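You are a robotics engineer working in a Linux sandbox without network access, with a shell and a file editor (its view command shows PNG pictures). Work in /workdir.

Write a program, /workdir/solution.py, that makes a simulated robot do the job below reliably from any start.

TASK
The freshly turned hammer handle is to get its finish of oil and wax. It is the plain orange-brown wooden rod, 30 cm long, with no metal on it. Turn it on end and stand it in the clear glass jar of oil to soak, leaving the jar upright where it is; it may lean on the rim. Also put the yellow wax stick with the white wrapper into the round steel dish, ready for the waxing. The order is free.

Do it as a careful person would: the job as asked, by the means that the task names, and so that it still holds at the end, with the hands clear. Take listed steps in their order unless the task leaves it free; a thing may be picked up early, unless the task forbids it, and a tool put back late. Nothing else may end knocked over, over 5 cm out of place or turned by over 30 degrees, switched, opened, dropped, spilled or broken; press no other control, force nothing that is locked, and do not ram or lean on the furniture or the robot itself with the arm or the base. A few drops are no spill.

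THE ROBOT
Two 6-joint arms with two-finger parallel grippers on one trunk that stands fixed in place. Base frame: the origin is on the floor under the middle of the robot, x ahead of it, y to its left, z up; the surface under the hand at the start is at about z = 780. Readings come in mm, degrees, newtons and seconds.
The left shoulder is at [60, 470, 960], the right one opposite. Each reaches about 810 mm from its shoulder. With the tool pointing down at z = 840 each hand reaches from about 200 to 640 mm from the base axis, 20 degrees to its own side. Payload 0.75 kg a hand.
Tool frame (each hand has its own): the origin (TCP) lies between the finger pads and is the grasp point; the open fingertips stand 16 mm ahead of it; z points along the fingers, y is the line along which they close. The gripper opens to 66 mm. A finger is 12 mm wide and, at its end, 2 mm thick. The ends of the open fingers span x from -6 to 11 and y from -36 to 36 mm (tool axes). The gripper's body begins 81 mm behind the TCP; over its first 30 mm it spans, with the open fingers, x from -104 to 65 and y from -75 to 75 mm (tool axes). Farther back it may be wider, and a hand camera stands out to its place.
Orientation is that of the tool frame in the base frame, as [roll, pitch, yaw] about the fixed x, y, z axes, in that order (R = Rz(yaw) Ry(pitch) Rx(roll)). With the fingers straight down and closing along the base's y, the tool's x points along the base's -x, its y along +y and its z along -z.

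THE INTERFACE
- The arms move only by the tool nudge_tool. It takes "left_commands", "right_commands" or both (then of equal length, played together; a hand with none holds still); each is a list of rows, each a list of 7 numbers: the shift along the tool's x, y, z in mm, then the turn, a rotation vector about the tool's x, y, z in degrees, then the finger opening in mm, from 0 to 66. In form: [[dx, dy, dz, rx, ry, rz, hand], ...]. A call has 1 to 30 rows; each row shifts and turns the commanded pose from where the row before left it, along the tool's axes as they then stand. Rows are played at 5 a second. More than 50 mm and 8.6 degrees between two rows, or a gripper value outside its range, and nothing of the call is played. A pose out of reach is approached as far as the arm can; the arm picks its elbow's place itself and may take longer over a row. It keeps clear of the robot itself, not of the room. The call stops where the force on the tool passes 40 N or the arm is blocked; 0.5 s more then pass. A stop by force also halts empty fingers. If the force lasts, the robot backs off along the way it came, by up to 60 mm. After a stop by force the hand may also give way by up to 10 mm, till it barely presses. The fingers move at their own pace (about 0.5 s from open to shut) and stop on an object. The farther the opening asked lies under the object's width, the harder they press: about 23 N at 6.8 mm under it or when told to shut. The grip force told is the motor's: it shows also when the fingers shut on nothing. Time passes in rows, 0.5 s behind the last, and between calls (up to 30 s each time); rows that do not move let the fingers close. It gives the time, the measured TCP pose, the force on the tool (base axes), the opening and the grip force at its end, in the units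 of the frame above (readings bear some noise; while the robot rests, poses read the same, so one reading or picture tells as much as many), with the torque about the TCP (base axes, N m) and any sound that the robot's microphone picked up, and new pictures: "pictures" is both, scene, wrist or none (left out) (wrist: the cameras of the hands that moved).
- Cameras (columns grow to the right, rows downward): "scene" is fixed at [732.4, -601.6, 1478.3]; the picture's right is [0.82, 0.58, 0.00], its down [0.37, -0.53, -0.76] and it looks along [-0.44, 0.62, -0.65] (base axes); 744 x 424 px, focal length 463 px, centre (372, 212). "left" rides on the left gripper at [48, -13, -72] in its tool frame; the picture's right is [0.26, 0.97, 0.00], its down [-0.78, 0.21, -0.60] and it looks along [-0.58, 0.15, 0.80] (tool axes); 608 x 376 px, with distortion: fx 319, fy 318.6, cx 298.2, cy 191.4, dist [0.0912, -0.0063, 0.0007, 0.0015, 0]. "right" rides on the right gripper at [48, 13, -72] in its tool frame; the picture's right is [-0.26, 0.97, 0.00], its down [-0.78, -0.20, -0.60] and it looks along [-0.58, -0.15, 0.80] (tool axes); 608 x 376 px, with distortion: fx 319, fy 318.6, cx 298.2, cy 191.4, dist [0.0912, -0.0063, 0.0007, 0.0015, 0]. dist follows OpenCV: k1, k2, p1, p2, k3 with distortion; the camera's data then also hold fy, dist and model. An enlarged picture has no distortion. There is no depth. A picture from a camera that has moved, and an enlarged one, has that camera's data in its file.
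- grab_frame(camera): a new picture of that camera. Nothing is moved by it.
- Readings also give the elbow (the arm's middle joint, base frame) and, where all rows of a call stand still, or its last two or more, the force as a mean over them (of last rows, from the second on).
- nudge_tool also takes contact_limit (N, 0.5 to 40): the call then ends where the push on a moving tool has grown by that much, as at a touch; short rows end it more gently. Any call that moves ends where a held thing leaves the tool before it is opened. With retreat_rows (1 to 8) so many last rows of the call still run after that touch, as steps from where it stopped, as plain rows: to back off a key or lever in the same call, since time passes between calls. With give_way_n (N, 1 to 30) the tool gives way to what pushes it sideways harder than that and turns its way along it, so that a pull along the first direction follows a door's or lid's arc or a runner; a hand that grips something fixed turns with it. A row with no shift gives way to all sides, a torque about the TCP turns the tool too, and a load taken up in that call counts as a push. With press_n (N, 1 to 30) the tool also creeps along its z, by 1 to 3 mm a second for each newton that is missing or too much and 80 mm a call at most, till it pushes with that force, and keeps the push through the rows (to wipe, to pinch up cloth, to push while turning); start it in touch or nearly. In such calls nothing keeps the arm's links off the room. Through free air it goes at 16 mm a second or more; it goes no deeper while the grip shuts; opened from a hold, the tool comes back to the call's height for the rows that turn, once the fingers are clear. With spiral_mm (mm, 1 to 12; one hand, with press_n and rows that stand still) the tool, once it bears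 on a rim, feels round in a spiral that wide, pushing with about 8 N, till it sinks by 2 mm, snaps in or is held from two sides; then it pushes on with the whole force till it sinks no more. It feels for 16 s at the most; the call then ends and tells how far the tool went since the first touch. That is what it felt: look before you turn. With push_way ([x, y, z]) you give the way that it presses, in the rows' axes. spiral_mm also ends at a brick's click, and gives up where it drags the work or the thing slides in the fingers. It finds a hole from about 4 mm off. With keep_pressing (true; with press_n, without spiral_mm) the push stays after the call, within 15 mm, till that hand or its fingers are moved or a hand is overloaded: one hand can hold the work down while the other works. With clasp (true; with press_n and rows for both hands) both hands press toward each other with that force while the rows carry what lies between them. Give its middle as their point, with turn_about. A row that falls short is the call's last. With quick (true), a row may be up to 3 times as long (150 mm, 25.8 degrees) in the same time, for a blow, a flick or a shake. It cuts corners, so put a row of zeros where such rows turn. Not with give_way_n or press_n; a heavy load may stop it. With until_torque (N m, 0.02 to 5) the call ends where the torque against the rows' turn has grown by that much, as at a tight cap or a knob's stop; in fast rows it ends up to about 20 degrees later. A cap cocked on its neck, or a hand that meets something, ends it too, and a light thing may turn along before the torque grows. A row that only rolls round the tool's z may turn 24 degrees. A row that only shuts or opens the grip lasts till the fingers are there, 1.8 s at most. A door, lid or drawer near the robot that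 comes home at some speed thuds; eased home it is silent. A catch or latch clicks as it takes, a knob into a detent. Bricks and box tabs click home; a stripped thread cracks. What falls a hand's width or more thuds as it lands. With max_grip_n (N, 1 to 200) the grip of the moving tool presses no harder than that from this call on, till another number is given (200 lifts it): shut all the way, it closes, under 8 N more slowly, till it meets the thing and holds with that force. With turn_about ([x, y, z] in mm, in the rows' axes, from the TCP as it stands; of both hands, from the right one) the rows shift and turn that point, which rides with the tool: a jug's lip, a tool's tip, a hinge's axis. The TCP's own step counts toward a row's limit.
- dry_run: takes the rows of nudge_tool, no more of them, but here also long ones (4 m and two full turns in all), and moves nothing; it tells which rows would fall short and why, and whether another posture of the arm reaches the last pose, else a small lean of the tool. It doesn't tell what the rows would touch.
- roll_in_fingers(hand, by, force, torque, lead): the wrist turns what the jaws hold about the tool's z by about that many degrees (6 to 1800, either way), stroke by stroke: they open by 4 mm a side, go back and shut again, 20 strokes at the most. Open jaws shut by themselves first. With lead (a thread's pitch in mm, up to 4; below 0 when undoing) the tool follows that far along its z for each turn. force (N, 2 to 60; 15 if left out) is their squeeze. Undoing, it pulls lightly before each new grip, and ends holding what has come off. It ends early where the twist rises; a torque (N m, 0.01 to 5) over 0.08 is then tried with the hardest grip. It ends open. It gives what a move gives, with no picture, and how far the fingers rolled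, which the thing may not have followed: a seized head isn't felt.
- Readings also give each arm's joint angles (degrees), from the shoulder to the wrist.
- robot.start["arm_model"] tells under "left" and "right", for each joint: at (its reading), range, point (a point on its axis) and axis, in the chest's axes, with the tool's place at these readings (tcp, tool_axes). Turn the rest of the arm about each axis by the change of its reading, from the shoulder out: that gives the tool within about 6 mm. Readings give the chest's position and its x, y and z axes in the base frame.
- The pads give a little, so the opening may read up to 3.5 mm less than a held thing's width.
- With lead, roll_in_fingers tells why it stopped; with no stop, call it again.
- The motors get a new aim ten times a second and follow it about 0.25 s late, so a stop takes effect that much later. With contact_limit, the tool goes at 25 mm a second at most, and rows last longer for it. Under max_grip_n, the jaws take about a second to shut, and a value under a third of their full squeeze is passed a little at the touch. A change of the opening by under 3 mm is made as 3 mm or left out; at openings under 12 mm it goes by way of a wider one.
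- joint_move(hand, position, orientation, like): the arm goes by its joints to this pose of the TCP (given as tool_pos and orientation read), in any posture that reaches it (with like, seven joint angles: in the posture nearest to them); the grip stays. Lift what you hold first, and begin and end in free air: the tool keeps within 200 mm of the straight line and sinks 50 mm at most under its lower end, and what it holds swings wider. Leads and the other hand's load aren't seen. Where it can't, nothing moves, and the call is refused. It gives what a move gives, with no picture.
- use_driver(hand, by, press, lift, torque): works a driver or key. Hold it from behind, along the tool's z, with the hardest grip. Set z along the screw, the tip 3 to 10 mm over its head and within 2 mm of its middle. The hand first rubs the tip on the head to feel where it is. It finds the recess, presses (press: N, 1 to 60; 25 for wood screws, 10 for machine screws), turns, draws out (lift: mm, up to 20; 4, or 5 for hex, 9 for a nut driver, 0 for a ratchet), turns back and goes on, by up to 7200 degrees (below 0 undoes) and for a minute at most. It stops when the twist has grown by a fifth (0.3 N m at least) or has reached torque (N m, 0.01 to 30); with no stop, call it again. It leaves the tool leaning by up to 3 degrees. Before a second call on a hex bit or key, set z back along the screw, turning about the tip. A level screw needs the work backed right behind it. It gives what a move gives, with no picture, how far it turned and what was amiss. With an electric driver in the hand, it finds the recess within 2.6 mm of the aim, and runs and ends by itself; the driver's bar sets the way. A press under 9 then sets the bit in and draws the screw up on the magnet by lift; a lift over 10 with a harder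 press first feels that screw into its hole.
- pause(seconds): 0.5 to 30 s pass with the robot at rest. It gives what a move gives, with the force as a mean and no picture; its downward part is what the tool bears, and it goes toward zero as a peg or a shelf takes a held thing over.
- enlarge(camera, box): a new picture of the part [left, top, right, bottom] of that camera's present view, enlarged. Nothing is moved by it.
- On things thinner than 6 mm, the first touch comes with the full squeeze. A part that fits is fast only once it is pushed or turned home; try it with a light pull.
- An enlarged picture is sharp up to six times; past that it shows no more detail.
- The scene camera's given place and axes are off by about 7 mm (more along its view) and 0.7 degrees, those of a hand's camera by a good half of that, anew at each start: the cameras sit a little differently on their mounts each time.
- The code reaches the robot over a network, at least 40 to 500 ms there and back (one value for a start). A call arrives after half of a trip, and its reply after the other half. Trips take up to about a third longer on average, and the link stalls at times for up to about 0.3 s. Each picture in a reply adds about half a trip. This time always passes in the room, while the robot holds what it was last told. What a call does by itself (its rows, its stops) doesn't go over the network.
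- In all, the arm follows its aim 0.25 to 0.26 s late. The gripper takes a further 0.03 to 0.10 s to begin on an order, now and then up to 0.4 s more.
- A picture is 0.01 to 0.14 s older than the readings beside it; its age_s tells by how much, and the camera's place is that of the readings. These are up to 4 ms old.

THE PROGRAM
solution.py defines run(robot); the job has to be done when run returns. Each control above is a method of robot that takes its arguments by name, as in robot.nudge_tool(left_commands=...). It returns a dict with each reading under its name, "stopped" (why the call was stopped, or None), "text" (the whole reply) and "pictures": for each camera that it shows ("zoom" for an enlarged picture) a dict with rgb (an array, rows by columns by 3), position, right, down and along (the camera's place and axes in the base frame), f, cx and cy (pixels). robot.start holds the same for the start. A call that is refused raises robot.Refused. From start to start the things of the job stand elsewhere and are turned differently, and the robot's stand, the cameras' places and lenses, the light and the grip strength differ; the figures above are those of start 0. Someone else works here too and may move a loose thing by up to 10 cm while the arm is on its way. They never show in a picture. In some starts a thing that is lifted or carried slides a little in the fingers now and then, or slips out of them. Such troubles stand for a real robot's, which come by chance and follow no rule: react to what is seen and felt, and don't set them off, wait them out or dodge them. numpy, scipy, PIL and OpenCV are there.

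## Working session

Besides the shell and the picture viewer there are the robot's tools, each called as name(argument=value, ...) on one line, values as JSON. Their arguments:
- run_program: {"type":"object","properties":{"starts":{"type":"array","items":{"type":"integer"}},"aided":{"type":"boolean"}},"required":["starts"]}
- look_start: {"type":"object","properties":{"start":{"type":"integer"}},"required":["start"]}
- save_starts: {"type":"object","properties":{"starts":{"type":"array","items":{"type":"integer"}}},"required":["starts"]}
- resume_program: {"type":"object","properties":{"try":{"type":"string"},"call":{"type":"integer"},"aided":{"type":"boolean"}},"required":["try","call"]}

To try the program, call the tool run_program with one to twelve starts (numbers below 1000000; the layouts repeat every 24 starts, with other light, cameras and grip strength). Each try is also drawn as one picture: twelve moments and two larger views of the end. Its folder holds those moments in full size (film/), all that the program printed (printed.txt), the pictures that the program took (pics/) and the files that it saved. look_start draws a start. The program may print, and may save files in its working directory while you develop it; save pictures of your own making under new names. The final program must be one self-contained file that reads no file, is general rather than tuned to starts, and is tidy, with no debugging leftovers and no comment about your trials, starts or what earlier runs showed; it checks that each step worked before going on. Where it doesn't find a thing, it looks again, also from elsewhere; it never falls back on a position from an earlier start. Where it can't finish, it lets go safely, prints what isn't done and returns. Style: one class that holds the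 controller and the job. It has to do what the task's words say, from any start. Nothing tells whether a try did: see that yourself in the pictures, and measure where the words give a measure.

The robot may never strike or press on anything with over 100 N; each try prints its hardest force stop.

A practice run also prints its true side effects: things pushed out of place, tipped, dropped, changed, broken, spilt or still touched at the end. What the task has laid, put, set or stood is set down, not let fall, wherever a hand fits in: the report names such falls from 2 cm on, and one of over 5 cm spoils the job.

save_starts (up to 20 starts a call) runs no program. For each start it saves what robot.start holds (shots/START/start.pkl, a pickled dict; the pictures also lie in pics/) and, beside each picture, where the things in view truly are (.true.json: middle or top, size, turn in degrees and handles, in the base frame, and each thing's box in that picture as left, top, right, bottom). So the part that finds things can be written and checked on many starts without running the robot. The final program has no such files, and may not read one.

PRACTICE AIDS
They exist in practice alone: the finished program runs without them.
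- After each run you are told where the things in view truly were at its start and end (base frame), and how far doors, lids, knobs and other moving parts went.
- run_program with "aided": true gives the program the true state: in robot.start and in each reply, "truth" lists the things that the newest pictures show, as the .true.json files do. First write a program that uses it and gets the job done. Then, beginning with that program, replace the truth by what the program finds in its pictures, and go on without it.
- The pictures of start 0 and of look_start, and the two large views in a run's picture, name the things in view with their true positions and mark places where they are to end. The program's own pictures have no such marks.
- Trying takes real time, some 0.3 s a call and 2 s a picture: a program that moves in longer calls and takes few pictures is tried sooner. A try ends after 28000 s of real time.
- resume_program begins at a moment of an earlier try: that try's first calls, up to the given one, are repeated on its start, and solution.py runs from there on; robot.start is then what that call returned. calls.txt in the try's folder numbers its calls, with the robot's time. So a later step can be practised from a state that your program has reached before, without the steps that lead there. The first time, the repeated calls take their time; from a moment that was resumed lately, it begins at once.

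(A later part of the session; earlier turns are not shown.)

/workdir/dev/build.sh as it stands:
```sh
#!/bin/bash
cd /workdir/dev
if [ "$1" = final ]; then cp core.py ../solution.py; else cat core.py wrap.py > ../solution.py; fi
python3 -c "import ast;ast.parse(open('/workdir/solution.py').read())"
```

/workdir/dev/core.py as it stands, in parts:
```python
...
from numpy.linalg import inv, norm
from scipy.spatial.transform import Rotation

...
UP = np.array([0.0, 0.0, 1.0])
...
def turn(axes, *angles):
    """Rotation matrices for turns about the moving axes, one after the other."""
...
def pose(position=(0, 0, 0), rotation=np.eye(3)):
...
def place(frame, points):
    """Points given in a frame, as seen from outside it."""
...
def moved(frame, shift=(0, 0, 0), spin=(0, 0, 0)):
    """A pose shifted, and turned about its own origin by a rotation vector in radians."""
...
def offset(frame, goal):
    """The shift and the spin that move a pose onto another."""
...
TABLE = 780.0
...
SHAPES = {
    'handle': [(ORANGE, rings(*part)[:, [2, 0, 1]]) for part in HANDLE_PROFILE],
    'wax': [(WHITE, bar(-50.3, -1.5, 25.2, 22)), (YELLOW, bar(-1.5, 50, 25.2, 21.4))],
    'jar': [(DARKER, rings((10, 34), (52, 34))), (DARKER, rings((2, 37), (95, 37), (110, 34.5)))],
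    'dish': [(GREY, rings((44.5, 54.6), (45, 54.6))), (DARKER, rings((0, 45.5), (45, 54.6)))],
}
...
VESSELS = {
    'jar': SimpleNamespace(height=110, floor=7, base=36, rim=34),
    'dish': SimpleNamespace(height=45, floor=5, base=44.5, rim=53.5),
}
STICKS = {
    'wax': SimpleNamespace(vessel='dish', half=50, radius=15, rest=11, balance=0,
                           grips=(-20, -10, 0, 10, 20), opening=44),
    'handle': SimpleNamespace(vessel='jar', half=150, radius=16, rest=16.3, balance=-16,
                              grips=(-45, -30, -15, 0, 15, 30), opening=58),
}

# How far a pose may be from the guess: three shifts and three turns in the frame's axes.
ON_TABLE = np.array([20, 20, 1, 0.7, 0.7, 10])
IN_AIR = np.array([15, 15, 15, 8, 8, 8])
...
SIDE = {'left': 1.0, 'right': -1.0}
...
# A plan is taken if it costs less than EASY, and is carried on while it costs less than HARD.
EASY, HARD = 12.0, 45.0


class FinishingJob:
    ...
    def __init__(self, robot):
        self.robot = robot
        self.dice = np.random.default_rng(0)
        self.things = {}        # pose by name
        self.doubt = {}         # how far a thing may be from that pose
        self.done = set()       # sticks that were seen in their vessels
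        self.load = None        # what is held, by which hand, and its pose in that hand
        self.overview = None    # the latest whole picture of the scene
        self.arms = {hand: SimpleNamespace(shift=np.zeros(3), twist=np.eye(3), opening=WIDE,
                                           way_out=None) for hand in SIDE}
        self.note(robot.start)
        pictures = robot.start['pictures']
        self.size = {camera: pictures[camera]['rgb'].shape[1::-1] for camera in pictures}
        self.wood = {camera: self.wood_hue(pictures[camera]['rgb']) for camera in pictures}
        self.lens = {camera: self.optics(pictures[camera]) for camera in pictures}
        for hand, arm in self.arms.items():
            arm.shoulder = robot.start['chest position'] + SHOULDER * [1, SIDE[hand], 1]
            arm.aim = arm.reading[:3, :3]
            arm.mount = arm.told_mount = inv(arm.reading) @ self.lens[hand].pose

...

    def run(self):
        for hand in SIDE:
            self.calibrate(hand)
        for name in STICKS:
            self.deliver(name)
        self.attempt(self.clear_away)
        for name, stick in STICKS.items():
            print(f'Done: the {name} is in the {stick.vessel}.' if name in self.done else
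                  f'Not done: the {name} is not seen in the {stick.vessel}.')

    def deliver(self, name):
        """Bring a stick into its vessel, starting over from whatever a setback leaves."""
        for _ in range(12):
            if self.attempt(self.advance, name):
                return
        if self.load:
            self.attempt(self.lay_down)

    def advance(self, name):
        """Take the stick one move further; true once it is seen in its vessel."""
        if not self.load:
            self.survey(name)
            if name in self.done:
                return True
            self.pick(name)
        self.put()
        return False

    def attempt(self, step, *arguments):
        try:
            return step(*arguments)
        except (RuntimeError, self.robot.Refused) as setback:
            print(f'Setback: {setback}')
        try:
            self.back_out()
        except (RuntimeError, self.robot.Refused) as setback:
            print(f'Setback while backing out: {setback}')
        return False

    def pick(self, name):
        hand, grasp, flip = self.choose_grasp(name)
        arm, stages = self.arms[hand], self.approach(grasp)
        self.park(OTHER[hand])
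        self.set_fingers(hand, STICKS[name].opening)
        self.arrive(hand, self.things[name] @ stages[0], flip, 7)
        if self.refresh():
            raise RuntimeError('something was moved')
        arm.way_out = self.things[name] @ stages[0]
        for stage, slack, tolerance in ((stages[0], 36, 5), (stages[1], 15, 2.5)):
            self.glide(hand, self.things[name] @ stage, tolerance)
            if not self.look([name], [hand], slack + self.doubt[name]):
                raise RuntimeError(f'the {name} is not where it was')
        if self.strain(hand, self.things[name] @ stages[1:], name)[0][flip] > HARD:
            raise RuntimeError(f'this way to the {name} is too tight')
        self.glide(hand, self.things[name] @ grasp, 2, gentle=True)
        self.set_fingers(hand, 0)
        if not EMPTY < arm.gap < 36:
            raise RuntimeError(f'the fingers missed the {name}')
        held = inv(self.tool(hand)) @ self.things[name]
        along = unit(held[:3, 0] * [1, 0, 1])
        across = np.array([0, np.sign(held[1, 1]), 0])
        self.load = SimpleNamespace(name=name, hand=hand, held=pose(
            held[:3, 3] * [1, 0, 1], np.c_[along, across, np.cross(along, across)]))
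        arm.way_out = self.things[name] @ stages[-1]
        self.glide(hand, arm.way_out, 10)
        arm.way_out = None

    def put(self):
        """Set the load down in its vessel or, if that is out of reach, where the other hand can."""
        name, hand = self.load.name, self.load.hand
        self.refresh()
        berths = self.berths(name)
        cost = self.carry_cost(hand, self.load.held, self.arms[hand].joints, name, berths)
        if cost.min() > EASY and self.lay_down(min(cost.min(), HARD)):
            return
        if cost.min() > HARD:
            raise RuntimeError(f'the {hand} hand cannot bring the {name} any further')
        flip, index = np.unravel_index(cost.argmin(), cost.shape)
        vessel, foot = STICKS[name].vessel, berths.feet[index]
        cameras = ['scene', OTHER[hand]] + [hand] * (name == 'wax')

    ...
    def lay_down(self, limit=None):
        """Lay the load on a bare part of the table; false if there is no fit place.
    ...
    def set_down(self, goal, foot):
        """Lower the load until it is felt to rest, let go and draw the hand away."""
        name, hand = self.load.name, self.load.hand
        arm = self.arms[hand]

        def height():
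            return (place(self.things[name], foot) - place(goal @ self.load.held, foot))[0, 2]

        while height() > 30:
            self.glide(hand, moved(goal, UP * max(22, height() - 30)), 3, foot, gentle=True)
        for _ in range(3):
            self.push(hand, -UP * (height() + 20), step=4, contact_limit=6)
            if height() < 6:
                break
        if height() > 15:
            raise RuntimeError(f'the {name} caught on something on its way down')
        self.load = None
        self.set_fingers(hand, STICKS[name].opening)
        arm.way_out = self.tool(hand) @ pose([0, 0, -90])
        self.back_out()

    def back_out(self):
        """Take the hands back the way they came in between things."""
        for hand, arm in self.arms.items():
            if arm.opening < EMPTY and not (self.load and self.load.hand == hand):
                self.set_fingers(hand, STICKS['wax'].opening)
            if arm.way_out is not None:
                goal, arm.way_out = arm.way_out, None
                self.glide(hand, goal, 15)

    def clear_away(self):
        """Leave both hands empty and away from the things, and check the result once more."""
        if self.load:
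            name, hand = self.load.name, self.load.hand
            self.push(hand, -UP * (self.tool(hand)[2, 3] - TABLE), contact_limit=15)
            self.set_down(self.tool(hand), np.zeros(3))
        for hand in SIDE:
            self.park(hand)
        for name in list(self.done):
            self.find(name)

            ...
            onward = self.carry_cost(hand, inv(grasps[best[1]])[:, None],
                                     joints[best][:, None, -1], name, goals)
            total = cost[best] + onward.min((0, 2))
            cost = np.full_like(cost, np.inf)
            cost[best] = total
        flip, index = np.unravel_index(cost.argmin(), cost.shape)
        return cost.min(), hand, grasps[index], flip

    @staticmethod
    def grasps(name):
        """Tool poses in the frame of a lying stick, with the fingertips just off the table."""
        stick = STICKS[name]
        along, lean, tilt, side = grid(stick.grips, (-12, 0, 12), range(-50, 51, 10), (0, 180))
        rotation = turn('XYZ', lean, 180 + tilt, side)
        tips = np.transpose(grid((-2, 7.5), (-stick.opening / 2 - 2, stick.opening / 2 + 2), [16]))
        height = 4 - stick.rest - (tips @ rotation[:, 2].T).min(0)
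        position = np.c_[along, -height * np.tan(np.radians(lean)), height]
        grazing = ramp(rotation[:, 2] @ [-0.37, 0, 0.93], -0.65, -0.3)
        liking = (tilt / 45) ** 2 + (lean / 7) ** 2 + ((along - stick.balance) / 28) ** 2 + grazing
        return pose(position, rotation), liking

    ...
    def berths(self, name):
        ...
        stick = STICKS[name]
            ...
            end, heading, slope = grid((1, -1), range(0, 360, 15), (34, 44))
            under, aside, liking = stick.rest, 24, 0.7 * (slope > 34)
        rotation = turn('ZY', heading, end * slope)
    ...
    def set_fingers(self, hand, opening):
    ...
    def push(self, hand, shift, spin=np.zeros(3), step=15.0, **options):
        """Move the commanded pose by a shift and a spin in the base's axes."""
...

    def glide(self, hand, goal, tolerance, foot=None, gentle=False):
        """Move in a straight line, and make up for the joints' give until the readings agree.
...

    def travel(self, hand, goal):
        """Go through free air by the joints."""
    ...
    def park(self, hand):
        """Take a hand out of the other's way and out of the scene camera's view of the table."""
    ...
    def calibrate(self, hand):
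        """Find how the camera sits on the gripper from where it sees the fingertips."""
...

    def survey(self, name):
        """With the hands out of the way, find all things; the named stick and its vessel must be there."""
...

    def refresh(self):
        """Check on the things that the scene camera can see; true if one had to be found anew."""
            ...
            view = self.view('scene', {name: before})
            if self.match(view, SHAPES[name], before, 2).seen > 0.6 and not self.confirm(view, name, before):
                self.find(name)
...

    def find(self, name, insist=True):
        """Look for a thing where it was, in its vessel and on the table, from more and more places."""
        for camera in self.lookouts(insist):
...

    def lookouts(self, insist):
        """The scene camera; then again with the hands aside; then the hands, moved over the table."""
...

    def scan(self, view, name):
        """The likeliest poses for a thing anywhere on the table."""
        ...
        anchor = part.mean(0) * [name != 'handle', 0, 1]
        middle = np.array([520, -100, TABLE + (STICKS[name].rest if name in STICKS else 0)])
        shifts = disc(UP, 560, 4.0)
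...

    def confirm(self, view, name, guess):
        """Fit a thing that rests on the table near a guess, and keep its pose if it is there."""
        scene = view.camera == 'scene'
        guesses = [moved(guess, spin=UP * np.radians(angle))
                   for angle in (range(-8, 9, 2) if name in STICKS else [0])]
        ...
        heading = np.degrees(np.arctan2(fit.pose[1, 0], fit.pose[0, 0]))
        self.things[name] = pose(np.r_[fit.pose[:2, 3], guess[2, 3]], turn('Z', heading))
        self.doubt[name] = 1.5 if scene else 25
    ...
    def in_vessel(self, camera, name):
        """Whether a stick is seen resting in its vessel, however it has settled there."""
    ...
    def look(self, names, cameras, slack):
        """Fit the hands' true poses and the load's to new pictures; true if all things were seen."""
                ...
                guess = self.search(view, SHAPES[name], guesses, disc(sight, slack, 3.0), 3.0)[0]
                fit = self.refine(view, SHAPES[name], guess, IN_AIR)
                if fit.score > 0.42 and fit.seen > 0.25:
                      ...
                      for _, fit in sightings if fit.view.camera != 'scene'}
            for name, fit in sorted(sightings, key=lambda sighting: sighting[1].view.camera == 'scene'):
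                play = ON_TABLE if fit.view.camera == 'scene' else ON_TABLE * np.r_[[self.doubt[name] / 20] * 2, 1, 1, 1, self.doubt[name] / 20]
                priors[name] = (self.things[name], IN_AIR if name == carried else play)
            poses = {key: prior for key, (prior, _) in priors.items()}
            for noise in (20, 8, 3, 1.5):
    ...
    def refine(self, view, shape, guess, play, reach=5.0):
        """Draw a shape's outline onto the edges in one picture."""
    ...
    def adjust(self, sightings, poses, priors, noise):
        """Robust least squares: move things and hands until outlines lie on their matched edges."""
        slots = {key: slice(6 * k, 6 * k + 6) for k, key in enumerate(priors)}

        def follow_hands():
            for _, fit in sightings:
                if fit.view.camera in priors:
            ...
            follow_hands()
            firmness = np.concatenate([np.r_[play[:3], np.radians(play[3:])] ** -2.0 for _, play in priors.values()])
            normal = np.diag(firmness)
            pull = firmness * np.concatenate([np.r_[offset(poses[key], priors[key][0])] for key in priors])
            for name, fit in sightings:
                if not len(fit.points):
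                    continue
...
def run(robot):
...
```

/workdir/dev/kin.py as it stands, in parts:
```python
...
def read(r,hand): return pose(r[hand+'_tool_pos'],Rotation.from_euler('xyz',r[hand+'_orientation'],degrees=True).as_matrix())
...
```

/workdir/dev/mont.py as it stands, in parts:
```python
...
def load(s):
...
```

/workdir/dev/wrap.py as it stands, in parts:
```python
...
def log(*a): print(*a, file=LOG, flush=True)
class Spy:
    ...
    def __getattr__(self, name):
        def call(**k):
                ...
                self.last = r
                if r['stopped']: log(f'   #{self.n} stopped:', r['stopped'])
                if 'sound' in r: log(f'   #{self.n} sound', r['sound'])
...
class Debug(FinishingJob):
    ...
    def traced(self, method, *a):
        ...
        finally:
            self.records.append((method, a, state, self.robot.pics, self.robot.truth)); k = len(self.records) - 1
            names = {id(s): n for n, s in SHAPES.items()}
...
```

View /workdir/runs/006_start22/film.png

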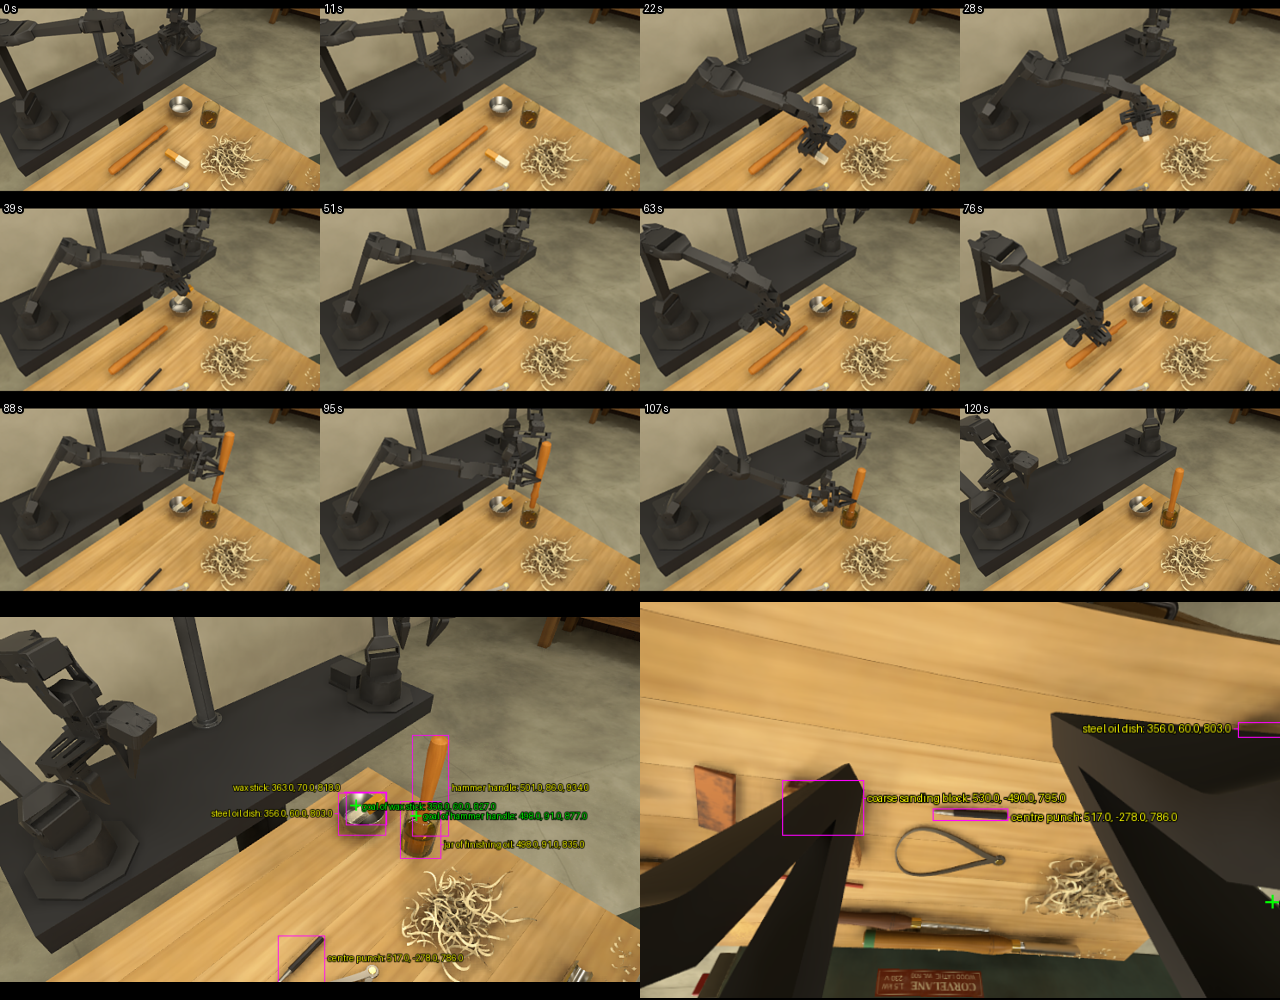

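```bash
cd /workdir/runs/006_start22; ls | head -80 | tr '\n' ' '; cat log.txt
```

```text
calls.txt d00_0.jpg d01_0.jpg d02_0.jpg d03_0.jpg d04_0.jpg d05_0.jpg d06_0.jpg d07_0.jpg d08_0.jpg d08_1.jpg d08_2.jpg d09_0.jpg d10_0.jpg d11_0.jpg d11_1.jpg d12_0.jpg d12_1.jpg d12_2.jpg d13_0.jpg d13_1.jpg d13_2.jpg d14_0.jpg d14_1.jpg d14_2.jpg d15_0.jpg d16_0.jpg d17_0.jpg d18_0.jpg d19_0.jpg d20_0.jpg d21_0.jpg d22_0.jpg d23_0.jpg d23_1.jpg d23_2.jpg d24_0.jpg d25_0.jpg d26_0.jpg d26_1.jpg d27_0.jpg d27_1.jpg d28_0.jpg d28_1.jpg d29_0.jpg d29_1.jpg d30_0.jpg d31_0.jpg d32_0.jpg d33_0.jpg d34_0.jpg d35_0.jpg film film.png log.txt pics printed.txt records.pkl solution.py [0] #1 calibrate('left',) -> None: l:f 0.89/0.60
[1] #2 calibrate('right',) -> None: r:f 0.88/0.51
[2] #4 find('jar', True) -> None: s:j 0.87/1.00
      at [509.9  99.1 780. ] [100.    0.2   0. ] False
[3] #6 find('dish', True) -> None: s:d 0.75/1.00
      at [369.4  66.7 780. ] [100.   -2.6   0. ] False
[4] #8 find('wax', True) -> None: s:w 0.98/1.00
      at [ 535.1 -140.8  791. ] [-98.9 -14.6   0. ] False
[5] #10 find('handle', False) -> None: s:h 0.64/1.00
      at [ 404.  -212.2  796.3] [ -1.6 100.    0. ] False
[6] #11 look(['jar', 'dish', 'wax', 'handle'], ['left'], 54) -> False: l:j 0.64/1.00 l:d 0.73/1.00 l:w 0.00/0.00 l:h 0.49/0.23
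      bias l [10.7  6.5  6.2] [ 0.2  3.4 -1.5] r [0. 0. 0.] [0. 0. 0.]
[7] #12 look(['jar', 'dish', 'wax', 'handle'], ['right'], 54) -> False: r:j 0.01/0.14 r:d 0.59/0.56 r:w 0.70/1.00 r:h 0.93/0.91
      bias l [10.7  6.5  6.2] [ 0.2  3.4 -1.5] r [ 8.8 15.1  3.8] [-3.6  1.3 -0.4]
GRASP wax right at 0 tilt -10 lean 0 x1.0 flip 0 1.7s
   #13 swing l [ 28.7 -31.3 112.5  -0.4  95.4   2.1] -> [ 0.4  1.3 -0.4 -0.   0.5  0.4] at [ 251.4  377.9 1097.7] gap 66.0 t 9.2
   #14 fingers r 44 -> 43.9 0.1
   #15 swing r [ 38.7  29.6  72.5 -10.2  63.3  36.5] -> [ 0.1  0.3  0.8  0.3  0.4 -0.1] at [ 508.4 -141.   934.1] gap 43.9 t 12.2
[8] #19 refresh() -> False: s:j 0.86/0.96 s:w 0.99/1.00 s:h 0.61/0.83
   #20 push r [  1.3  -3.5 -58. ] [-3.8  4.5  1.3] got [  2.   -4.  -57.5] [-3.9  4.2  1.5] F [-15.8 -11.4   0.7] gap 43.9 z 876.6
[9] #21 look(['wax'], ['right'], 37.5) -> True: r:w 0.91/0.81
      bias l [10.7  6.5  6.2] [ 0.2  3.4 -1.5] r [ 6.5 10.7 -2.8] [-3.4 -1.9  1.5]
   #22 push r [ 26.3   8.6 -33.8] [-0.5  3.7  1.8] got [ 27.2  10.1 -34.2] [-0.4  3.6  1.6] F [-20.4 -14.5  -0.5] gap 43.9 z 835.8
[10] #23 look(['wax'], ['right'], 16.5) -> True: r:w 0.90/0.76
      bias l [10.7  6.5  6.2] [ 0.2  3.4 -1.5] r [ 5.7 10.8 -0.8] [-2.6 -2.2  1. ]
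   #24 push r [  0.8  -1.5 -36.7] [ 0.  0. -0.] got [  2.6   0.  -32.5] [ 0.4 -0.3  0.2] F [4.5 4.9 4.2] gap 43.9 z 805.3
   #25 push r [-1.8 -1.5 -4.2] [ 0.  0. -0.] got [-2.4 -1.8 -5.6] [-0.1  0.2 -0. ] F [5.5 5.3 4.3] gap 43.9 z 799.7
   #26 fingers r 0 -> 23.8 32.8
   #27 push r [ 0.8  0.3 57.4] [ 0.  0. -0.] got [-3.8 -4.3 30.8] [-1.6  2.2 -0. ] F [-2.3 -0.8 -8.5] gap 23.8 z 829.5
   #28 push r [ 4.6  4.6 26.6] [ 0. -0. -0.] got [ 6.6  4.8 26.5] [ 0.  -0.1 -0.1] F [-3.9 -3.7 -8.4] gap 23.8 z 856.0
PUT
[11] #31 refresh() -> False: s:j 0.86/0.98 s:h 0.57/0.77
   #31 fingers l 66.0 -> 66.0 0.1
   #32 swing l [ 45.6  -7.9 114.3  10.6  55.7 -32.6] -> [-0.4  0.1 -0.4  0.1  0.6 -0.1] at [ 308.   194.2 1000.7] gap 66.0 t 26.0
   refused joint_move it found no way there; nothing moved
   #32 swing r [ 57.   38.4  63.2  12.8  52.9 154.7] -> [ -20.7    9.8  -10.7  -19.5   23.  -126.5] at [ 538.4 -139.9  860.4] gap 23.8 t 26.0
   refused joint_move it found no way there; nothing moved
   #32 swing r [ 57.   38.4  63.2  12.8  52.9 154.7] -> [ -20.7    9.8  -10.7  -19.5   23.  -126.5] at [ 538.4 -139.9  860.4] gap 23.8 t 26.0
   #33 swing r [43.9 43.4 56.8  0.3 67.7 79.2] -> [-0.3  3.4 -0.7  0.2  0.8 -0.7] at [485.8 -57.  856.5] gap 23.8 t 28.0
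   #34 swing r [ 57.   38.4  63.2  12.8  52.9 154.7] -> [-0.1  3.1 -0.1 -0.1  0.2 -0.4] at [369.9  71.5 887.9] gap 23.8 t 29.7
[12] #37 look(['wax', 'dish'], ['scene', 'left', 'right'], 60) -> True: s:w 0.26/0.71 s:d 0.73/0.95 l:w 0.56/0.68 l:d 0.52/0.95 r:w 0.78/0.42 r:d 0.57/0.52
      bias l [ 7.7 11.8  1.3] [ 0.6 -1.8 -1.7] r [ 9.8 13.1  8.4] [-1.4  3.7  1.5]
      held [ 0.3  0.2 11.5] axis [ 98.6   0.2 -16.7] rel [  6.3  12.3 107.9] dir [21.4 75.6 61.8] TRUE [  8.  13. 107.] 38 73.0
   #38 push r [-3.4 -0.7 -0.5] [-4.3 -0.1 -0.1] got [-3.4 -2.1 14.1] [-3.2 -0.6 -0.3] F [-10.2 -17.8  -4.2] gap 23.8 z 911.2
   #39 push r [ -0.3   0.5 -13.9] [-0.  0.  0.] got [ 1.5  3.7 -1.3] [ 0.9 -0.6 -0.1] F [3.5 4.4 4.5] gap 23.8 z 909.9
   #40 push r [ -2.3  -4.  -12.1] [-0.  0.  0.] got [ -3.   -4.7 -17.3] [-0.5  0.2 -0.2] F [5.3 7.7 3.9] gap 23.8 z 892.6
   #41 push r [1.  1.1 4.9] [-0.  0.  0.] got [-1.  -1.  -0.7] [-0.3  0.3  0.1] F [-10.5 -16.2  -3.5] gap 23.8 z 891.9
   #42 push r [2.2 2.4 5.4] [-0.  0.  0.] got [1.4 3.3 9.5] [ 0.4 -0.2  0.3] F [-13.2 -20.5  -2.4] gap 23.8 z 901.4
   #43 push r [ 0.5 -1.2 -3.9] [-0.  0.  0.] got [0.6 0.5 0.3] [ 0.2 -0.1 -0. ] F [ 0.4 -1.   4.4] gap 23.8 z 901.7
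   #44 push r [-0.2 -1.8 -4.1] [-0.  0.  0.] got [ 0.  -1.  -4.3] [ 0.1 -0.  -0. ] F [2.7 6.2 4.9] gap 23.8 z 897.4
[13] #47 look(['wax', 'dish'], ['scene', 'left', 'right'], 60) -> True: s:w 0.46/0.58 s:d 0.69/1.00 l:w 0.60/0.68 l:d 0.53/0.95 r:w 0.79/0.44 r:d 0.62/0.54
      bias l [ 9.6 13.6 -0.6] [ 1.3 -2.3 -1.9] r [10.1 14.1  6.7] [-0.1  3.2  1.4]
      held [-1.2  0.3 14.6] axis [ 98.6  -0.6 -16.5] rel [  2.8  11.6 103. ] dir [20.4 78.9 57.9] TRUE [  3.  12. 103.] 36 74.0
   #48 push r [  0.1  -0.3 -35.8] [-1.4  0.2 -0.6] got [  2.2  -0.8 -34.4] [-1.   0.1 -0.6] F [2.1 2.2 4.6] gap 23.8 z 861.3
[14] #51 look(['wax', 'dish'], ['scene', 'left', 'right'], 24) -> True: s:w 0.25/0.64 s:d 0.75/0.85 l:w 0.60/0.57 l:d 0.56/0.83 r:w 0.82/0.44 r:d 0.74/0.54
      bias l [ 8.4 12.5  0.4] [ 0.7 -1.8 -1.5] r [10.7 14.   6.2] [-0.1  3.3  1.3]
      held [-0.5  0.2 13.8] axis [ 98.6   0.8 -16.9] rel [ 5.7 10.7 69.3] dir [22.4 79.1 57. ] TRUE [ 6. 11. 68.] 35 74.0
SET DOWN
   #52 stopped: stopped in row 11 (right hand): the force on the tool changed by as much as was asked; the commanded pose now lies on the row's line, as far along as the tool got
   #52 push r [ -0.   -0.  -46.7] [0. 0. 0.] got [  1.2   1.9 -26.4] [ 0.8 -0.5 -0.2] F [-1.2 -1.9  0.3] gap 23.8 z 834.4
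   #53 fingers r 44 -> 43.9 0.1
   #54 push r [ -9.6 -38.   81. ] [0. 0. 0.] got [-10.5 -36.9  69. ] [-0.9  0.7  0.1] F [11.4 19.2 -3. ] gap 43.9 z 903.3
   #55 swing l [ 30.1 -26.8 108.3  -0.6 100.4   3.5] -> [-0.1  1.2  0.8  0.2 -0.4 -0.5] at [ 250.9  378.3 1091.4] gap 66.0 t 52.8
   #56 swing r [ 22.9 -33.  113.6   0.   96.1  -3.4] -> [ 0.3  1.  -0.1  0.1 -0.4  0.5] at [ 252.8 -377.5 1097.3] gap 43.9 t 55.6
[15] #58 find('jar', True) -> None: s:j 0.87/1.00
      at [510.   98.8 780.5] [100.   -1.3   0. ] False
[16] #59 find('dish', True) -> None: s:d 0.63/1.00
      at [368.8  67.4 778.8] [99.8  6.1  0. ] False
[17] #60 find('wax', True) -> None: s:w 0.68/1.00
      at [376.3  76.4 818.7] [28.2 83.3 47.6] True
[18] #61 find('handle', False) -> None: s:h 0.65/1.00
      at [ 403.9 -212.   796.3] [ -1.7 100.    0. ] False
[19] #63 find('jar', True) -> None: s:j 0.87/1.00
      at [510.   98.8 780.5] [100.   -1.4   0. ] False
[20] #64 find('dish', True) -> None: s:d 0.61/1.00
      at [368.8  67.6 778.8] [99.7  8.1  0. ] False
[21] #65 find('wax', False) -> None: s:w 0.68/1.00
      at [376.2  76.5 818.6] [28.1 83.5 47.3] True
[22] #66 find('handle', True) -> None: s:h 0.61/1.00
      at [ 403.8 -212.1  796.3] [ -1.6 100.    0. ] False
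GRASP handle right at -15 tilt 0 lean 0 x1.0 flip 0 0.7s
   #67 fingers r 58 -> 57.8 0.1
   #68 swing r [ 37.   13.1 100.6  -3.   61.4 126.4] -> [-0.2  0.3  0.6  0.2  0.3 -0.3] at [ 406.7 -215.5  920.5] gap 57.8 t 62.6
[23] #71 refresh() -> False: s:j 0.87/1.00 s:d 0.61/1.00 s:h 0.62/1.00
   #72 push r [ -2.9  -0.5 -45.5] [-3.5  4.5  0.1] got [ -2.7   0.4 -45.2] [-3.3  4.3  0.1] F [-11.8  -8.6   1.4] gap 57.8 z 875.3
[24] #73 look(['handle'], ['right'], 37.5) -> True: r:h 1.00/0.59
      bias l [ 8.4 12.5  0.4] [ 0.7 -1.8 -1.5] r [ 8.  14.2 -5.2] [0.1 2.1 1.4]
   #74 push r [  2.9 -17.1 -28.9] [0. 0. 0.] got [  5.3 -12.6 -25.1] [ 0.5 -0.6 -0.1] F [2.3 3.3 5.6] gap 57.8 z 838.8
   #75 push r [-2.4 -4.5 -3.8] [0. 0. 0.] got [-2.6 -4.4 -5.2] [-0.1  0.2  0.1] F [3.4 4.8 3.6] gap 57.8 z 833.6
[25] #76 look(['handle'], ['right'], 16.5) -> True: r:h 1.00/0.64
      bias l [ 8.4 12.5  0.4] [ 0.7 -1.8 -1.5] r [ 8.6 12.6 -3. ] [-0.1  2.6  1.7]
   #77 push r [ -0.5   6.5 -35.8] [0. 0. 0.] got [  0.6   3.2 -33.7] [ 0.1 -0.1  0. ] F [2.6 0.8 5.6] gap 57.8 z 802.1
   #78 push r [-1.1  3.3 -2.1] [0. 0. 0.] got [-2.8  2.3 -3.3] [-0.2  0.2 -0. ] F [-3.5 -2.3  6.1] gap 57.8 z 798.8
   #79 push r [1.7 1.  1.2] [0. 0. 0.] got [ 0.2  0.6 -1. ] [-0.   0.1 -0. ] F [-11.9  -9.3   1.3] gap 57.8 z 797.8
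   #80 push r [1.5 0.4 2.2] [0. 0. 0.] got [0.7 0.4 1.2] [-0.1  0.1 -0. ] F [-11.3  -8.9   1.7] gap 57.8 z 799.0
   #81 fingers r 0 -> 23.5 32.7
   #82 push r [ 0.5 -0.3 55.7] [0. 0. 0.] got [-2.  -1.7 40.7] [-1.4  1.5  0.2] F [ -0.3  -1.3 -10.7] gap 23.5 z 840.0
   #83 push r [ 2.5  1.4 15. ] [ 0. -0.  0.] got [ 2.8  1.8 14.4] [-0.   0.1  0.1] F [ -0.6  -1.4 -10.7] gap 23.5 z 854.4
PUT
[26] #85 refresh() -> False: s:j 0.88/1.00 s:d 0.61/1.00
   #85 fingers l 66.0 -> 66.0 0.0
   #86 swing l [ 39.3  -4.7 103.1   3.5  56.5 -11.3] -> [-0.2  0.2  0.7 -0.3  0.8  0.3] at [ 381.8  215.6 1032.4] gap 66.0 t 79.2
   #87 swing r [ 63.3  18.1  84.8 -61.6  41.2 117.2] -> [-0.2  2.9  0.6  0.9  0.3 -0.3] at [ 431.8    4.4 1027.1] gap 23.5 t 81.5
   #88 swing r [  59.7   37.2   65.8 -119.7   34.8  121.3] -> [ 0.2  0.6  0.7  1.3 -0.1 -0.8] at [ 503.    93.2 1095.3] gap 23.1 t 83.4
[27] #90 look(['handle', 'jar'], ['scene', 'left'], 60) -> True: s:h 0.98/0.81 s:j 0.69/1.00 l:h 0.85/0.49 l:j 0.70/1.00
      bias l [ 8.8 13.5 -1.4] [ 1.8 -0.2 -1.6] r [ 8.6 12.6 -3. ] [-0.1  2.6  1.7]
      held [15.1 -8.2 -0.4] axis [100.   -0.    3.1] rel [ -2.6 -14.1 300.2] dir [  3.2   3.6 -99.9] TRUE [  0. -12. 302.] 2 45.0
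   #91 push r [  3.2  14.7 -15.3] [-2.   1.9 -1.3] got [  6.5  11.6 -15.8] [-2.1  1.4 -1.3] F [-11.5 -21.3  -0.7] gap 23.1 z 1079.5
   #92 push r [-4.7  3.3  0.4] [0. 0. 0.] got [-4.2  4.   0.3] [-0.1  0.3  0.3] F [-10.9 -22.1  -2.1] gap 23.1 z 1079.8
[28] #94 look(['handle', 'jar'], ['scene', 'left'], 60) -> True: s:h 0.98/0.83 s:j 0.72/1.00 l:h 0.87/0.49 l:j 0.69/1.00
      bias l [10.3 13.3 -1.2] [ 2.   0.1 -1.6] r [ 8.6 12.6 -3. ] [-0.1  2.6  1.7]
      held [12.8 -6.3 -0.1] axis [99.9  0.1  3.8] rel [ -1.3   2.3 287.4] dir [   0.9    0.2 -100. ] TRUE [  2.   5. 289.] 0 44.0
   #95 push r [  0.9  -2.5 -42.4] [-0.2  0.5  4.6] got [ -2.1   0.9 -35.3] [0.7 0.1 4.4] F [1.3 3.6 4.4] gap 23.1 z 1044.5
   #96 push r [ 2.  -5.8 -7.1] [-0.  0.  0.] got [ 2.1 -4.5 -9.6] [-0.3  0.2  0.2] F [3.5 5.8 3.3] gap 23.1 z 1034.9
[29] #98 look(['handle', 'jar'], ['scene', 'left'], 24) -> True: s:h 0.95/0.86 s:j 0.62/1.00 l:h 0.89/0.60 l:j 0.69/1.00
      bias l [ 8.6 13.7 -1.8] [ 1.9 -0.3 -1.9] r [ 8.6 12.6 -3. ] [-0.1  2.6  1.7]
      held [14.1 -8.2 -0.1] axis [99.9 -0.2  3.2] rel [ -0.1  -2.1 241.1] dir [  -0.1    0.4 -100. ] TRUE [  3.  -1. 243.] 1 48.0
SET DOWN
   #99 push r [ -0.6   1.6 -30. ] [-0.2 -0.   6.2] got [ -0.6  -0.6 -26.4] [ 0.1 -0.2  5.9] F [2.2 4.2 3.1] gap 23.1 z 1008.5
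   #100 push r [-0.5  1.4 -3.6] [-0.  0.  0.] got [-0.2  0.2 -5.1] [-0.3  0.2  0.1] F [0.7 1.7 3.9] gap 23.1 z 1003.4
   #101 push r [  0.4   2.2 -30. ] [ 0. -0.  0.] got [  1.1   0.9 -29.9] [ 0.  -0.  -0.1] F [2.6 2.1 4.6] gap 23.1 z 973.5
   #102 stopped: stopped in row 2 (right hand): the force on the tool changed by as much as was asked; the commanded pose now lies on the row's line, as far along as the tool got
   #102 push r [ -0.   -0.  -42.7] [0. 0. 0.] got [  0.    0.1 -10.1] [-1.   0.6 -0. ] F [ 4.3  5.8 -4. ] gap 23.1 z 963.4
   #103 stopped: stopped in row 3 (right hand): the force on the tool changed by as much as was asked; the commanded pose now lies on the row's line, as far along as the tool got
   #103 push r [ -0.   -0.  -32.7] [0. 0. 0.] got [-0.2  0.2  1.2] [ 0.4 -0.1  0. ] F [-2.1 -2.1  1. ] gap 23.1 z 964.6
   #104 stopped: stopped in row 8 (right hand): the force on the tool changed by as much as was asked; the commanded pose now lies on the row's line, as far along as the tool got
   #104 push r [ -0.   -0.  -33.9] [0. 0. 0.] got [  0.1   0.  -18.3] [ 0.3 -0.6  0. ] F [-0.4 -1.3 -2.7] gap 23.1 z 946.3
   #105 fingers r 58 -> 58.1 0.0
   #106 push r [-69.6 -56.9   3.8] [0. 0. 0.] got [-68.3 -54.7  -5.6] [-1.1  0.3 -0. ] F [ 9.9 13.7 -8.6] gap 58.1 z 939.4
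   #107 swing l [ 31.6 -27.6 108.4  -1.9  99.6   4.4] -> [ 0.1  1.3 -0.2  0.2 -0.2 -0.3] at [ 253.1  376.7 1096.3] gap 66.0 t 111.8
   #108 swing r [ 23.1 -31.7 111.    0.   98.1  -3.6] -> [ 0.3  1.1 -0.2 -0.3 -0.1  0.6] at [ 253.1 -378.4 1096.9] gap 58.1 t 115.5
[30] #110 find('jar', True) -> None: s:j 0.66/1.00
      at [509.6 100.  779.7] [100.    1.4   0. ] False
[31] #111 find('dish', True) -> None: s:d 0.60/1.00
      at [368.8  67.6 778.8] [99.8  7.1  0. ] False
[32] #112 find('wax', False) -> None: s:w 0.68/1.00
      at [376.1  76.6 818.4] [28.  83.6 47.2] True
[33] #113 find('handle', True) -> None: s:h 0.78/1.00
      at [510.6  93.1 928.3] [  3.   -3.4 -99.9] True
[34] #114 find('handle', True) -> None: s:h 0.77/1.00
      at [510.6  93.2 928.3] [  3.   -3.4 -99.9] True
[35] #115 find('wax', True) -> None: s:w 0.69/1.00
      at [376.1  76.6 818.5] [28.  83.5 47.3] True
END 115.5 calls 115 real 115 cpu 30
```

```bash
cd /workdir/runs/006_start22; python3 ../../dev/tile.py 3 0.72 d09_0.jpg d10_0.jpg d25_0.jpg d14_0.jpg d14_1.jpg d14_2.jpg d29_0.jpg d29_1.jpg d32_0.jpg d33_0.jpg d05_0.jpg d07_0.jpg
```

```text
(no output)
```

View /workdir/dev/v.png

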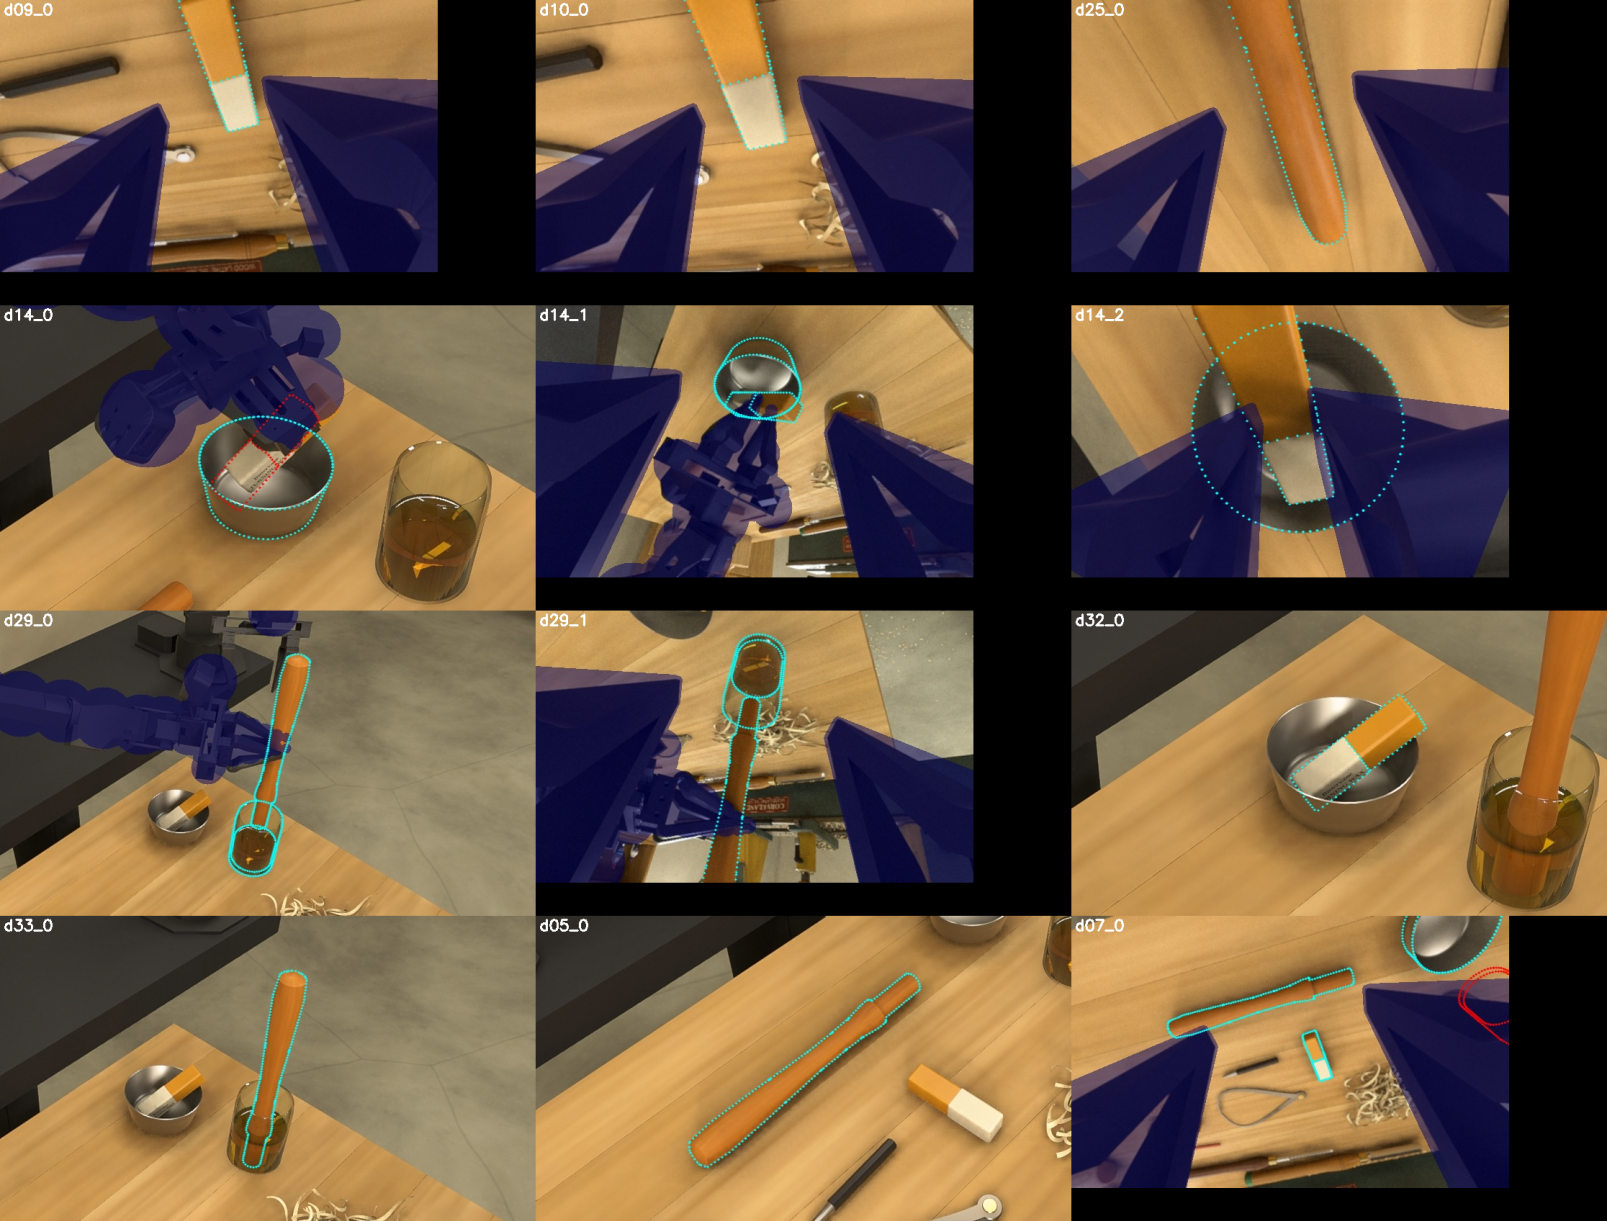

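```bash
cd /workdir/dev && cat > ed.py <<'E'
class Ed:
    def __init__(s,f='core.py'): s.f=f; s.s=open(f).read()
    def rep(s,a,b,n=1):
        assert s.s.count(a)==n,(a,s.s.count(a)); s.s=s.s.replace(a,b)
    def between(s,a,b,new):
        assert s.s.count(a)==1,(a,s.s.count(a)); i=s.s.index(a); j=s.s.index(b,i+1); s.s=s.s[:i]+new+s.s[j:]
    def save(s): open(s.f,'w').write(s.s)
E
python3 - <<'E'
from ed import Ed
e=Ed()
e.rep("height=110, floor=7","height=110, floor=4")
e.rep("stick.rest, 24, 0.7","stick.rest, 27, 0.7")
e.between("# How far a pose may be","# ---",'''# How far a pose may be from its guess: three shifts and three turns, in its own axes.
ON_TABLE = np.array([20, 20, 1, 0.7, 0.7, 10])
IN_PICTURE = np.array([15, 15, 15, 8, 8, 8])
IN_HAND = {'wax': np.array([15, 12, 12, 8, 12, 6]), 'handle': np.array([25, 15, 15, 0.3, 10, 6])}
HAND_PLAY = np.array([10, 10, 10, 3, 3, 3])

''')
e.rep("fit = self.refine(view, SHAPES[name], guess, IN_AIR)","fit = self.refine(view, SHAPES[name], guess, IN_HAND[name] if name == carried else IN_PICTURE)")
e.between("            for name, fit in sorted(sightings","            poses = {key: prior",'''            for name, _ in sightings:
                # Only the scene camera can tell that a thing is elsewhere and not the hand.
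                placed = any(fit.view.camera == 'scene' for other, fit in sightings if other == name)
                doubt = 1 if placed else self.doubt[name] / 20
                play = IN_HAND[name] if name == carried else ON_TABLE * [doubt, doubt, 1, 1, 1, doubt]
                priors[name] = (self.things[name], play)
''')
e.between("            firmness = np.concatenate","            for name, fit in sightings:\n                if not len",'''            normal, pull = firmness.copy(), firmness @ np.ravel([offset(poses[key], priors[key][0]) for key in priors])
''')
e.rep('''        slots = {key: slice(6 * k, 6 * k + 6) for k, key in enumerate(priors)}
''','''        slots = {key: slice(6 * k, 6 * k + 6) for k, key in enumerate(priors)}
        firmness = block_diag(*[guess[:3, :3] / spread ** 2 @ guess[:3, :3].T for guess, play in priors.values()
                                for spread in (play[:3], np.radians(play[3:]))])
''')
e.rep("from scipy.spatial","from scipy.linalg import block_diag\nfrom scipy.spatial")
e.between("    def run(self):","    def attempt",'''    def run(self):
        for hand in SIDE:
            self.calibrate(hand)
        for _ in range(4 * TRIES):
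            if self.attempt(self.advance):
                break
        else:
            self.attempt(self.give_up)
        for name, stick in STICKS.items():
            print(f'Done: the {name} is in the {stick.vessel}.' if name in self.done else
                  f'Not done: the {name} is not seen in the {stick.vessel}.')

    def advance(self):
        """Take the job one move further, from whatever state it is in; true when nothing is left."""
        if not self.load:
            self.survey()
            left = [name for name in STICKS if name not in self.done and self.tries[name] < TRIES]
            if not left:
                return True
            self.tries[left[0]] += 1
            for name in (STICKS[left[0]].vessel, left[0]):
                if name not in self.things:
                    self.find(name, insist=True)
            if left[0] not in self.done:
                self.pick(left[0])
        elif self.load.tries > 3:
            self.put_aside()
        if self.load:
            self.put()
        return False

''')
e.rep("SimpleNamespace(name=name, hand=hand, held=pose(","SimpleNamespace(name=name, hand=hand, tries=0, held=pose(")
e.rep('''        name, hand = self.load.name, self.load.hand
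        self.refresh()
''','''        name, hand = self.load.name, self.load.hand
        self.load.tries += 1
        self.refresh()
''')
e.between("    def clear_away","    # ---",'''    def put_aside(self):
        """Get rid of the load safely: on a bare spot if there is a way to one, else straight down."""
        if self.load.tries < 6:
            self.load.tries += 1
            if self.lay_down():
                return
        name, hand = self.load.name, self.load.hand
        self.push(hand, UP * (TABLE - self.tool(hand)[2, 3]), contact_limit=15)
        self.let_go()
        del self.things[name]

    def give_up(self):
        if self.load:
            self.put_aside()
        self.survey()

''')
e.between("        for _ in range(3):\n            self.push(hand, -UP","    def back_out",'''        for _ in range(6):
            # The joints' friction can feel like a touch, so one counts only near the right height.
            if self.push(hand, -UP * (height() + 15), step=4, contact_limit=9) and height() < 4:
                break
            if height() < -25:
                break
        if height() > 15:
            raise RuntimeError(f'the {name} caught on something on its way down')
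        self.let_go()

    def let_go(self):
        name, hand = self.load.name, self.load.hand
        self.load = None
        self.set_fingers(hand, STICKS[name].opening)
        self.arms[hand].way_out = self.tool(hand) @ pose([0, 0, -90])
        self.back_out()

''')
e.rep('''        name, hand = self.load.name, self.load.hand
        arm = self.arms[hand]

        def height''','''        name, hand = self.load.name, self.load.hand

        def height''')
e.rep("EASY, HARD = 12.0, 45.0\n","EASY, HARD = 12.0, 45.0\nTRIES = 8       # for each stick\n")
e.rep("        self.overview = None    # the latest whole picture of the scene\n","        self.tries = dict.fromkeys(STICKS, 0)\n        self.overview = None    # a whole picture of the scene with the hands out of the way\n")
e.between("    def survey(self, name)","    def refresh",'''    def survey(self):
        """Find all things, with the hands out of the way."""
        first = self.overview is None
        for hand in () if first else SIDE:
            self.park(hand)
        self.overview = self.view('scene')
        for name in (*VESSELS, *STICKS):
            self.find(name, insist=name in VESSELS or name in self.done, whole=self.overview)
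        for hand in SIDE if first else ():
            self.look(list(self.things), [hand], 54)

''')
e.between("    def find(self","    def lookouts",'''    def find(self, name, insist=True, whole=None):
        """Look for a thing where it was, on the table and in its vessel, from more and more places."""
        for camera in self.lookouts(insist):
            if name in self.done:
                if self.in_vessel(camera, name):
                    return
            elif name in self.things and self.confirm(camera, name, self.things[name]):
                return
            for guess in self.scan(whole or self.view(camera), name):
                if self.confirm(camera, name, guess):
                    self.done.discard(name)
                    return
            if name in STICKS and name not in self.done and self.in_vessel(camera, name):
                return
            whole = None
        self.done.discard(name)
        self.things.pop(name, None)
        if insist:
            raise RuntimeError(f'the {name} is nowhere to be seen')

''')
e.rep('''    def confirm(self, view, name, guess):
        """Fit a thing that rests on the table near a guess, and keep its pose if it is there."""
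        scene = view.camera == 'scene'
''','''    def confirm(self, camera, name, guess, view=None):
        """Fit a thing that rests on the table near a guess, and keep its pose if it is there."""
        view, scene = view or self.view(camera, {name: guess}), camera == 'scene'
''')
e.rep("not self.confirm(view, name, before)","not self.confirm('scene', name, before, view)")
e.rep("np.r_[fit.pose[:2, 3], guess[2, 3]], turn('Z', heading))","np.r_[fit.pose[:2, 3], self.resting(name)], turn('Z', heading))")
e.rep("middle = np.array([520, -100, TABLE + (STICKS[name].rest if name in STICKS else 0)])","middle = np.array([520, -100, self.resting(name)])")
e.rep('''    def scan(self, view, name):''','''    @staticmethod
    def resting(name):
        return TABLE + (STICKS[name].rest if name in STICKS else 0)

    def scan(self, view, name):''')
# glide: looser in height unless exact
e.between("    def glide(self","    def travel",'''    def glide(self, hand, goal, tolerance, foot=None, gentle=False, level=False):
        """Move in a straight line, and make up for the joints' give until the readings agree.

        What counts is the tool's origin or, if given, a point of the load; its height counts
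        fully only with level.
        """
        point = np.zeros(3) if foot is None else place(self.load.held, foot)[0]
        options = {'contact_limit': 22} if gentle else {}
        stops = 0
        for attempt in range(8):
            tool = self.tool(hand)
            miss, spin = (place(goal, point) - place(tool, point))[0], offset(tool, goal)[1]
            if not level and abs(miss[2]) < 8:
                miss[2] = 0
            askew = np.degrees(norm(spin)) > (1.5 if attempt == 0 else max(2.5, tolerance))
            if stops > 1 or attempt == 7 or (norm(miss) < tolerance and not askew):
                break
            shift = miss + (place(tool, point) - place(moved(tool, spin=spin * askew), point))[0]
            stops += bool(self.push(hand, shift, spin * askew, **options))
        if norm(miss) > tolerance + 6:
            raise RuntimeError(f'the {hand} hand stays {norm(miss):.0f} mm short of its goal')

''')
e.rep("self.glide(hand, self.things[name] @ grasp, 2, gentle=True)","self.glide(hand, self.things[name] @ grasp, 2.5, gentle=True, level=True)")
e.save()
w=Ed('wrap.py')
w.rep("def find(self, name, insist=True):\n        out = self.traced('find', name, insist)","def find(self, name, insist=True, whole=None):\n        out = self.traced('find', name, insist, whole)")
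w.rep("self.records.append((method, a, state","a = tuple(None if isinstance(x, SimpleNamespace) else x for x in a); self.records.append((method, a, state")
w.rep("log(f'   #{self.n} stopped:', r['stopped'])","log(f'   #{self.n} stopped:', r['stopped'][:90])")
w.save()
E
./build.sh
```

```text
(no output)
```

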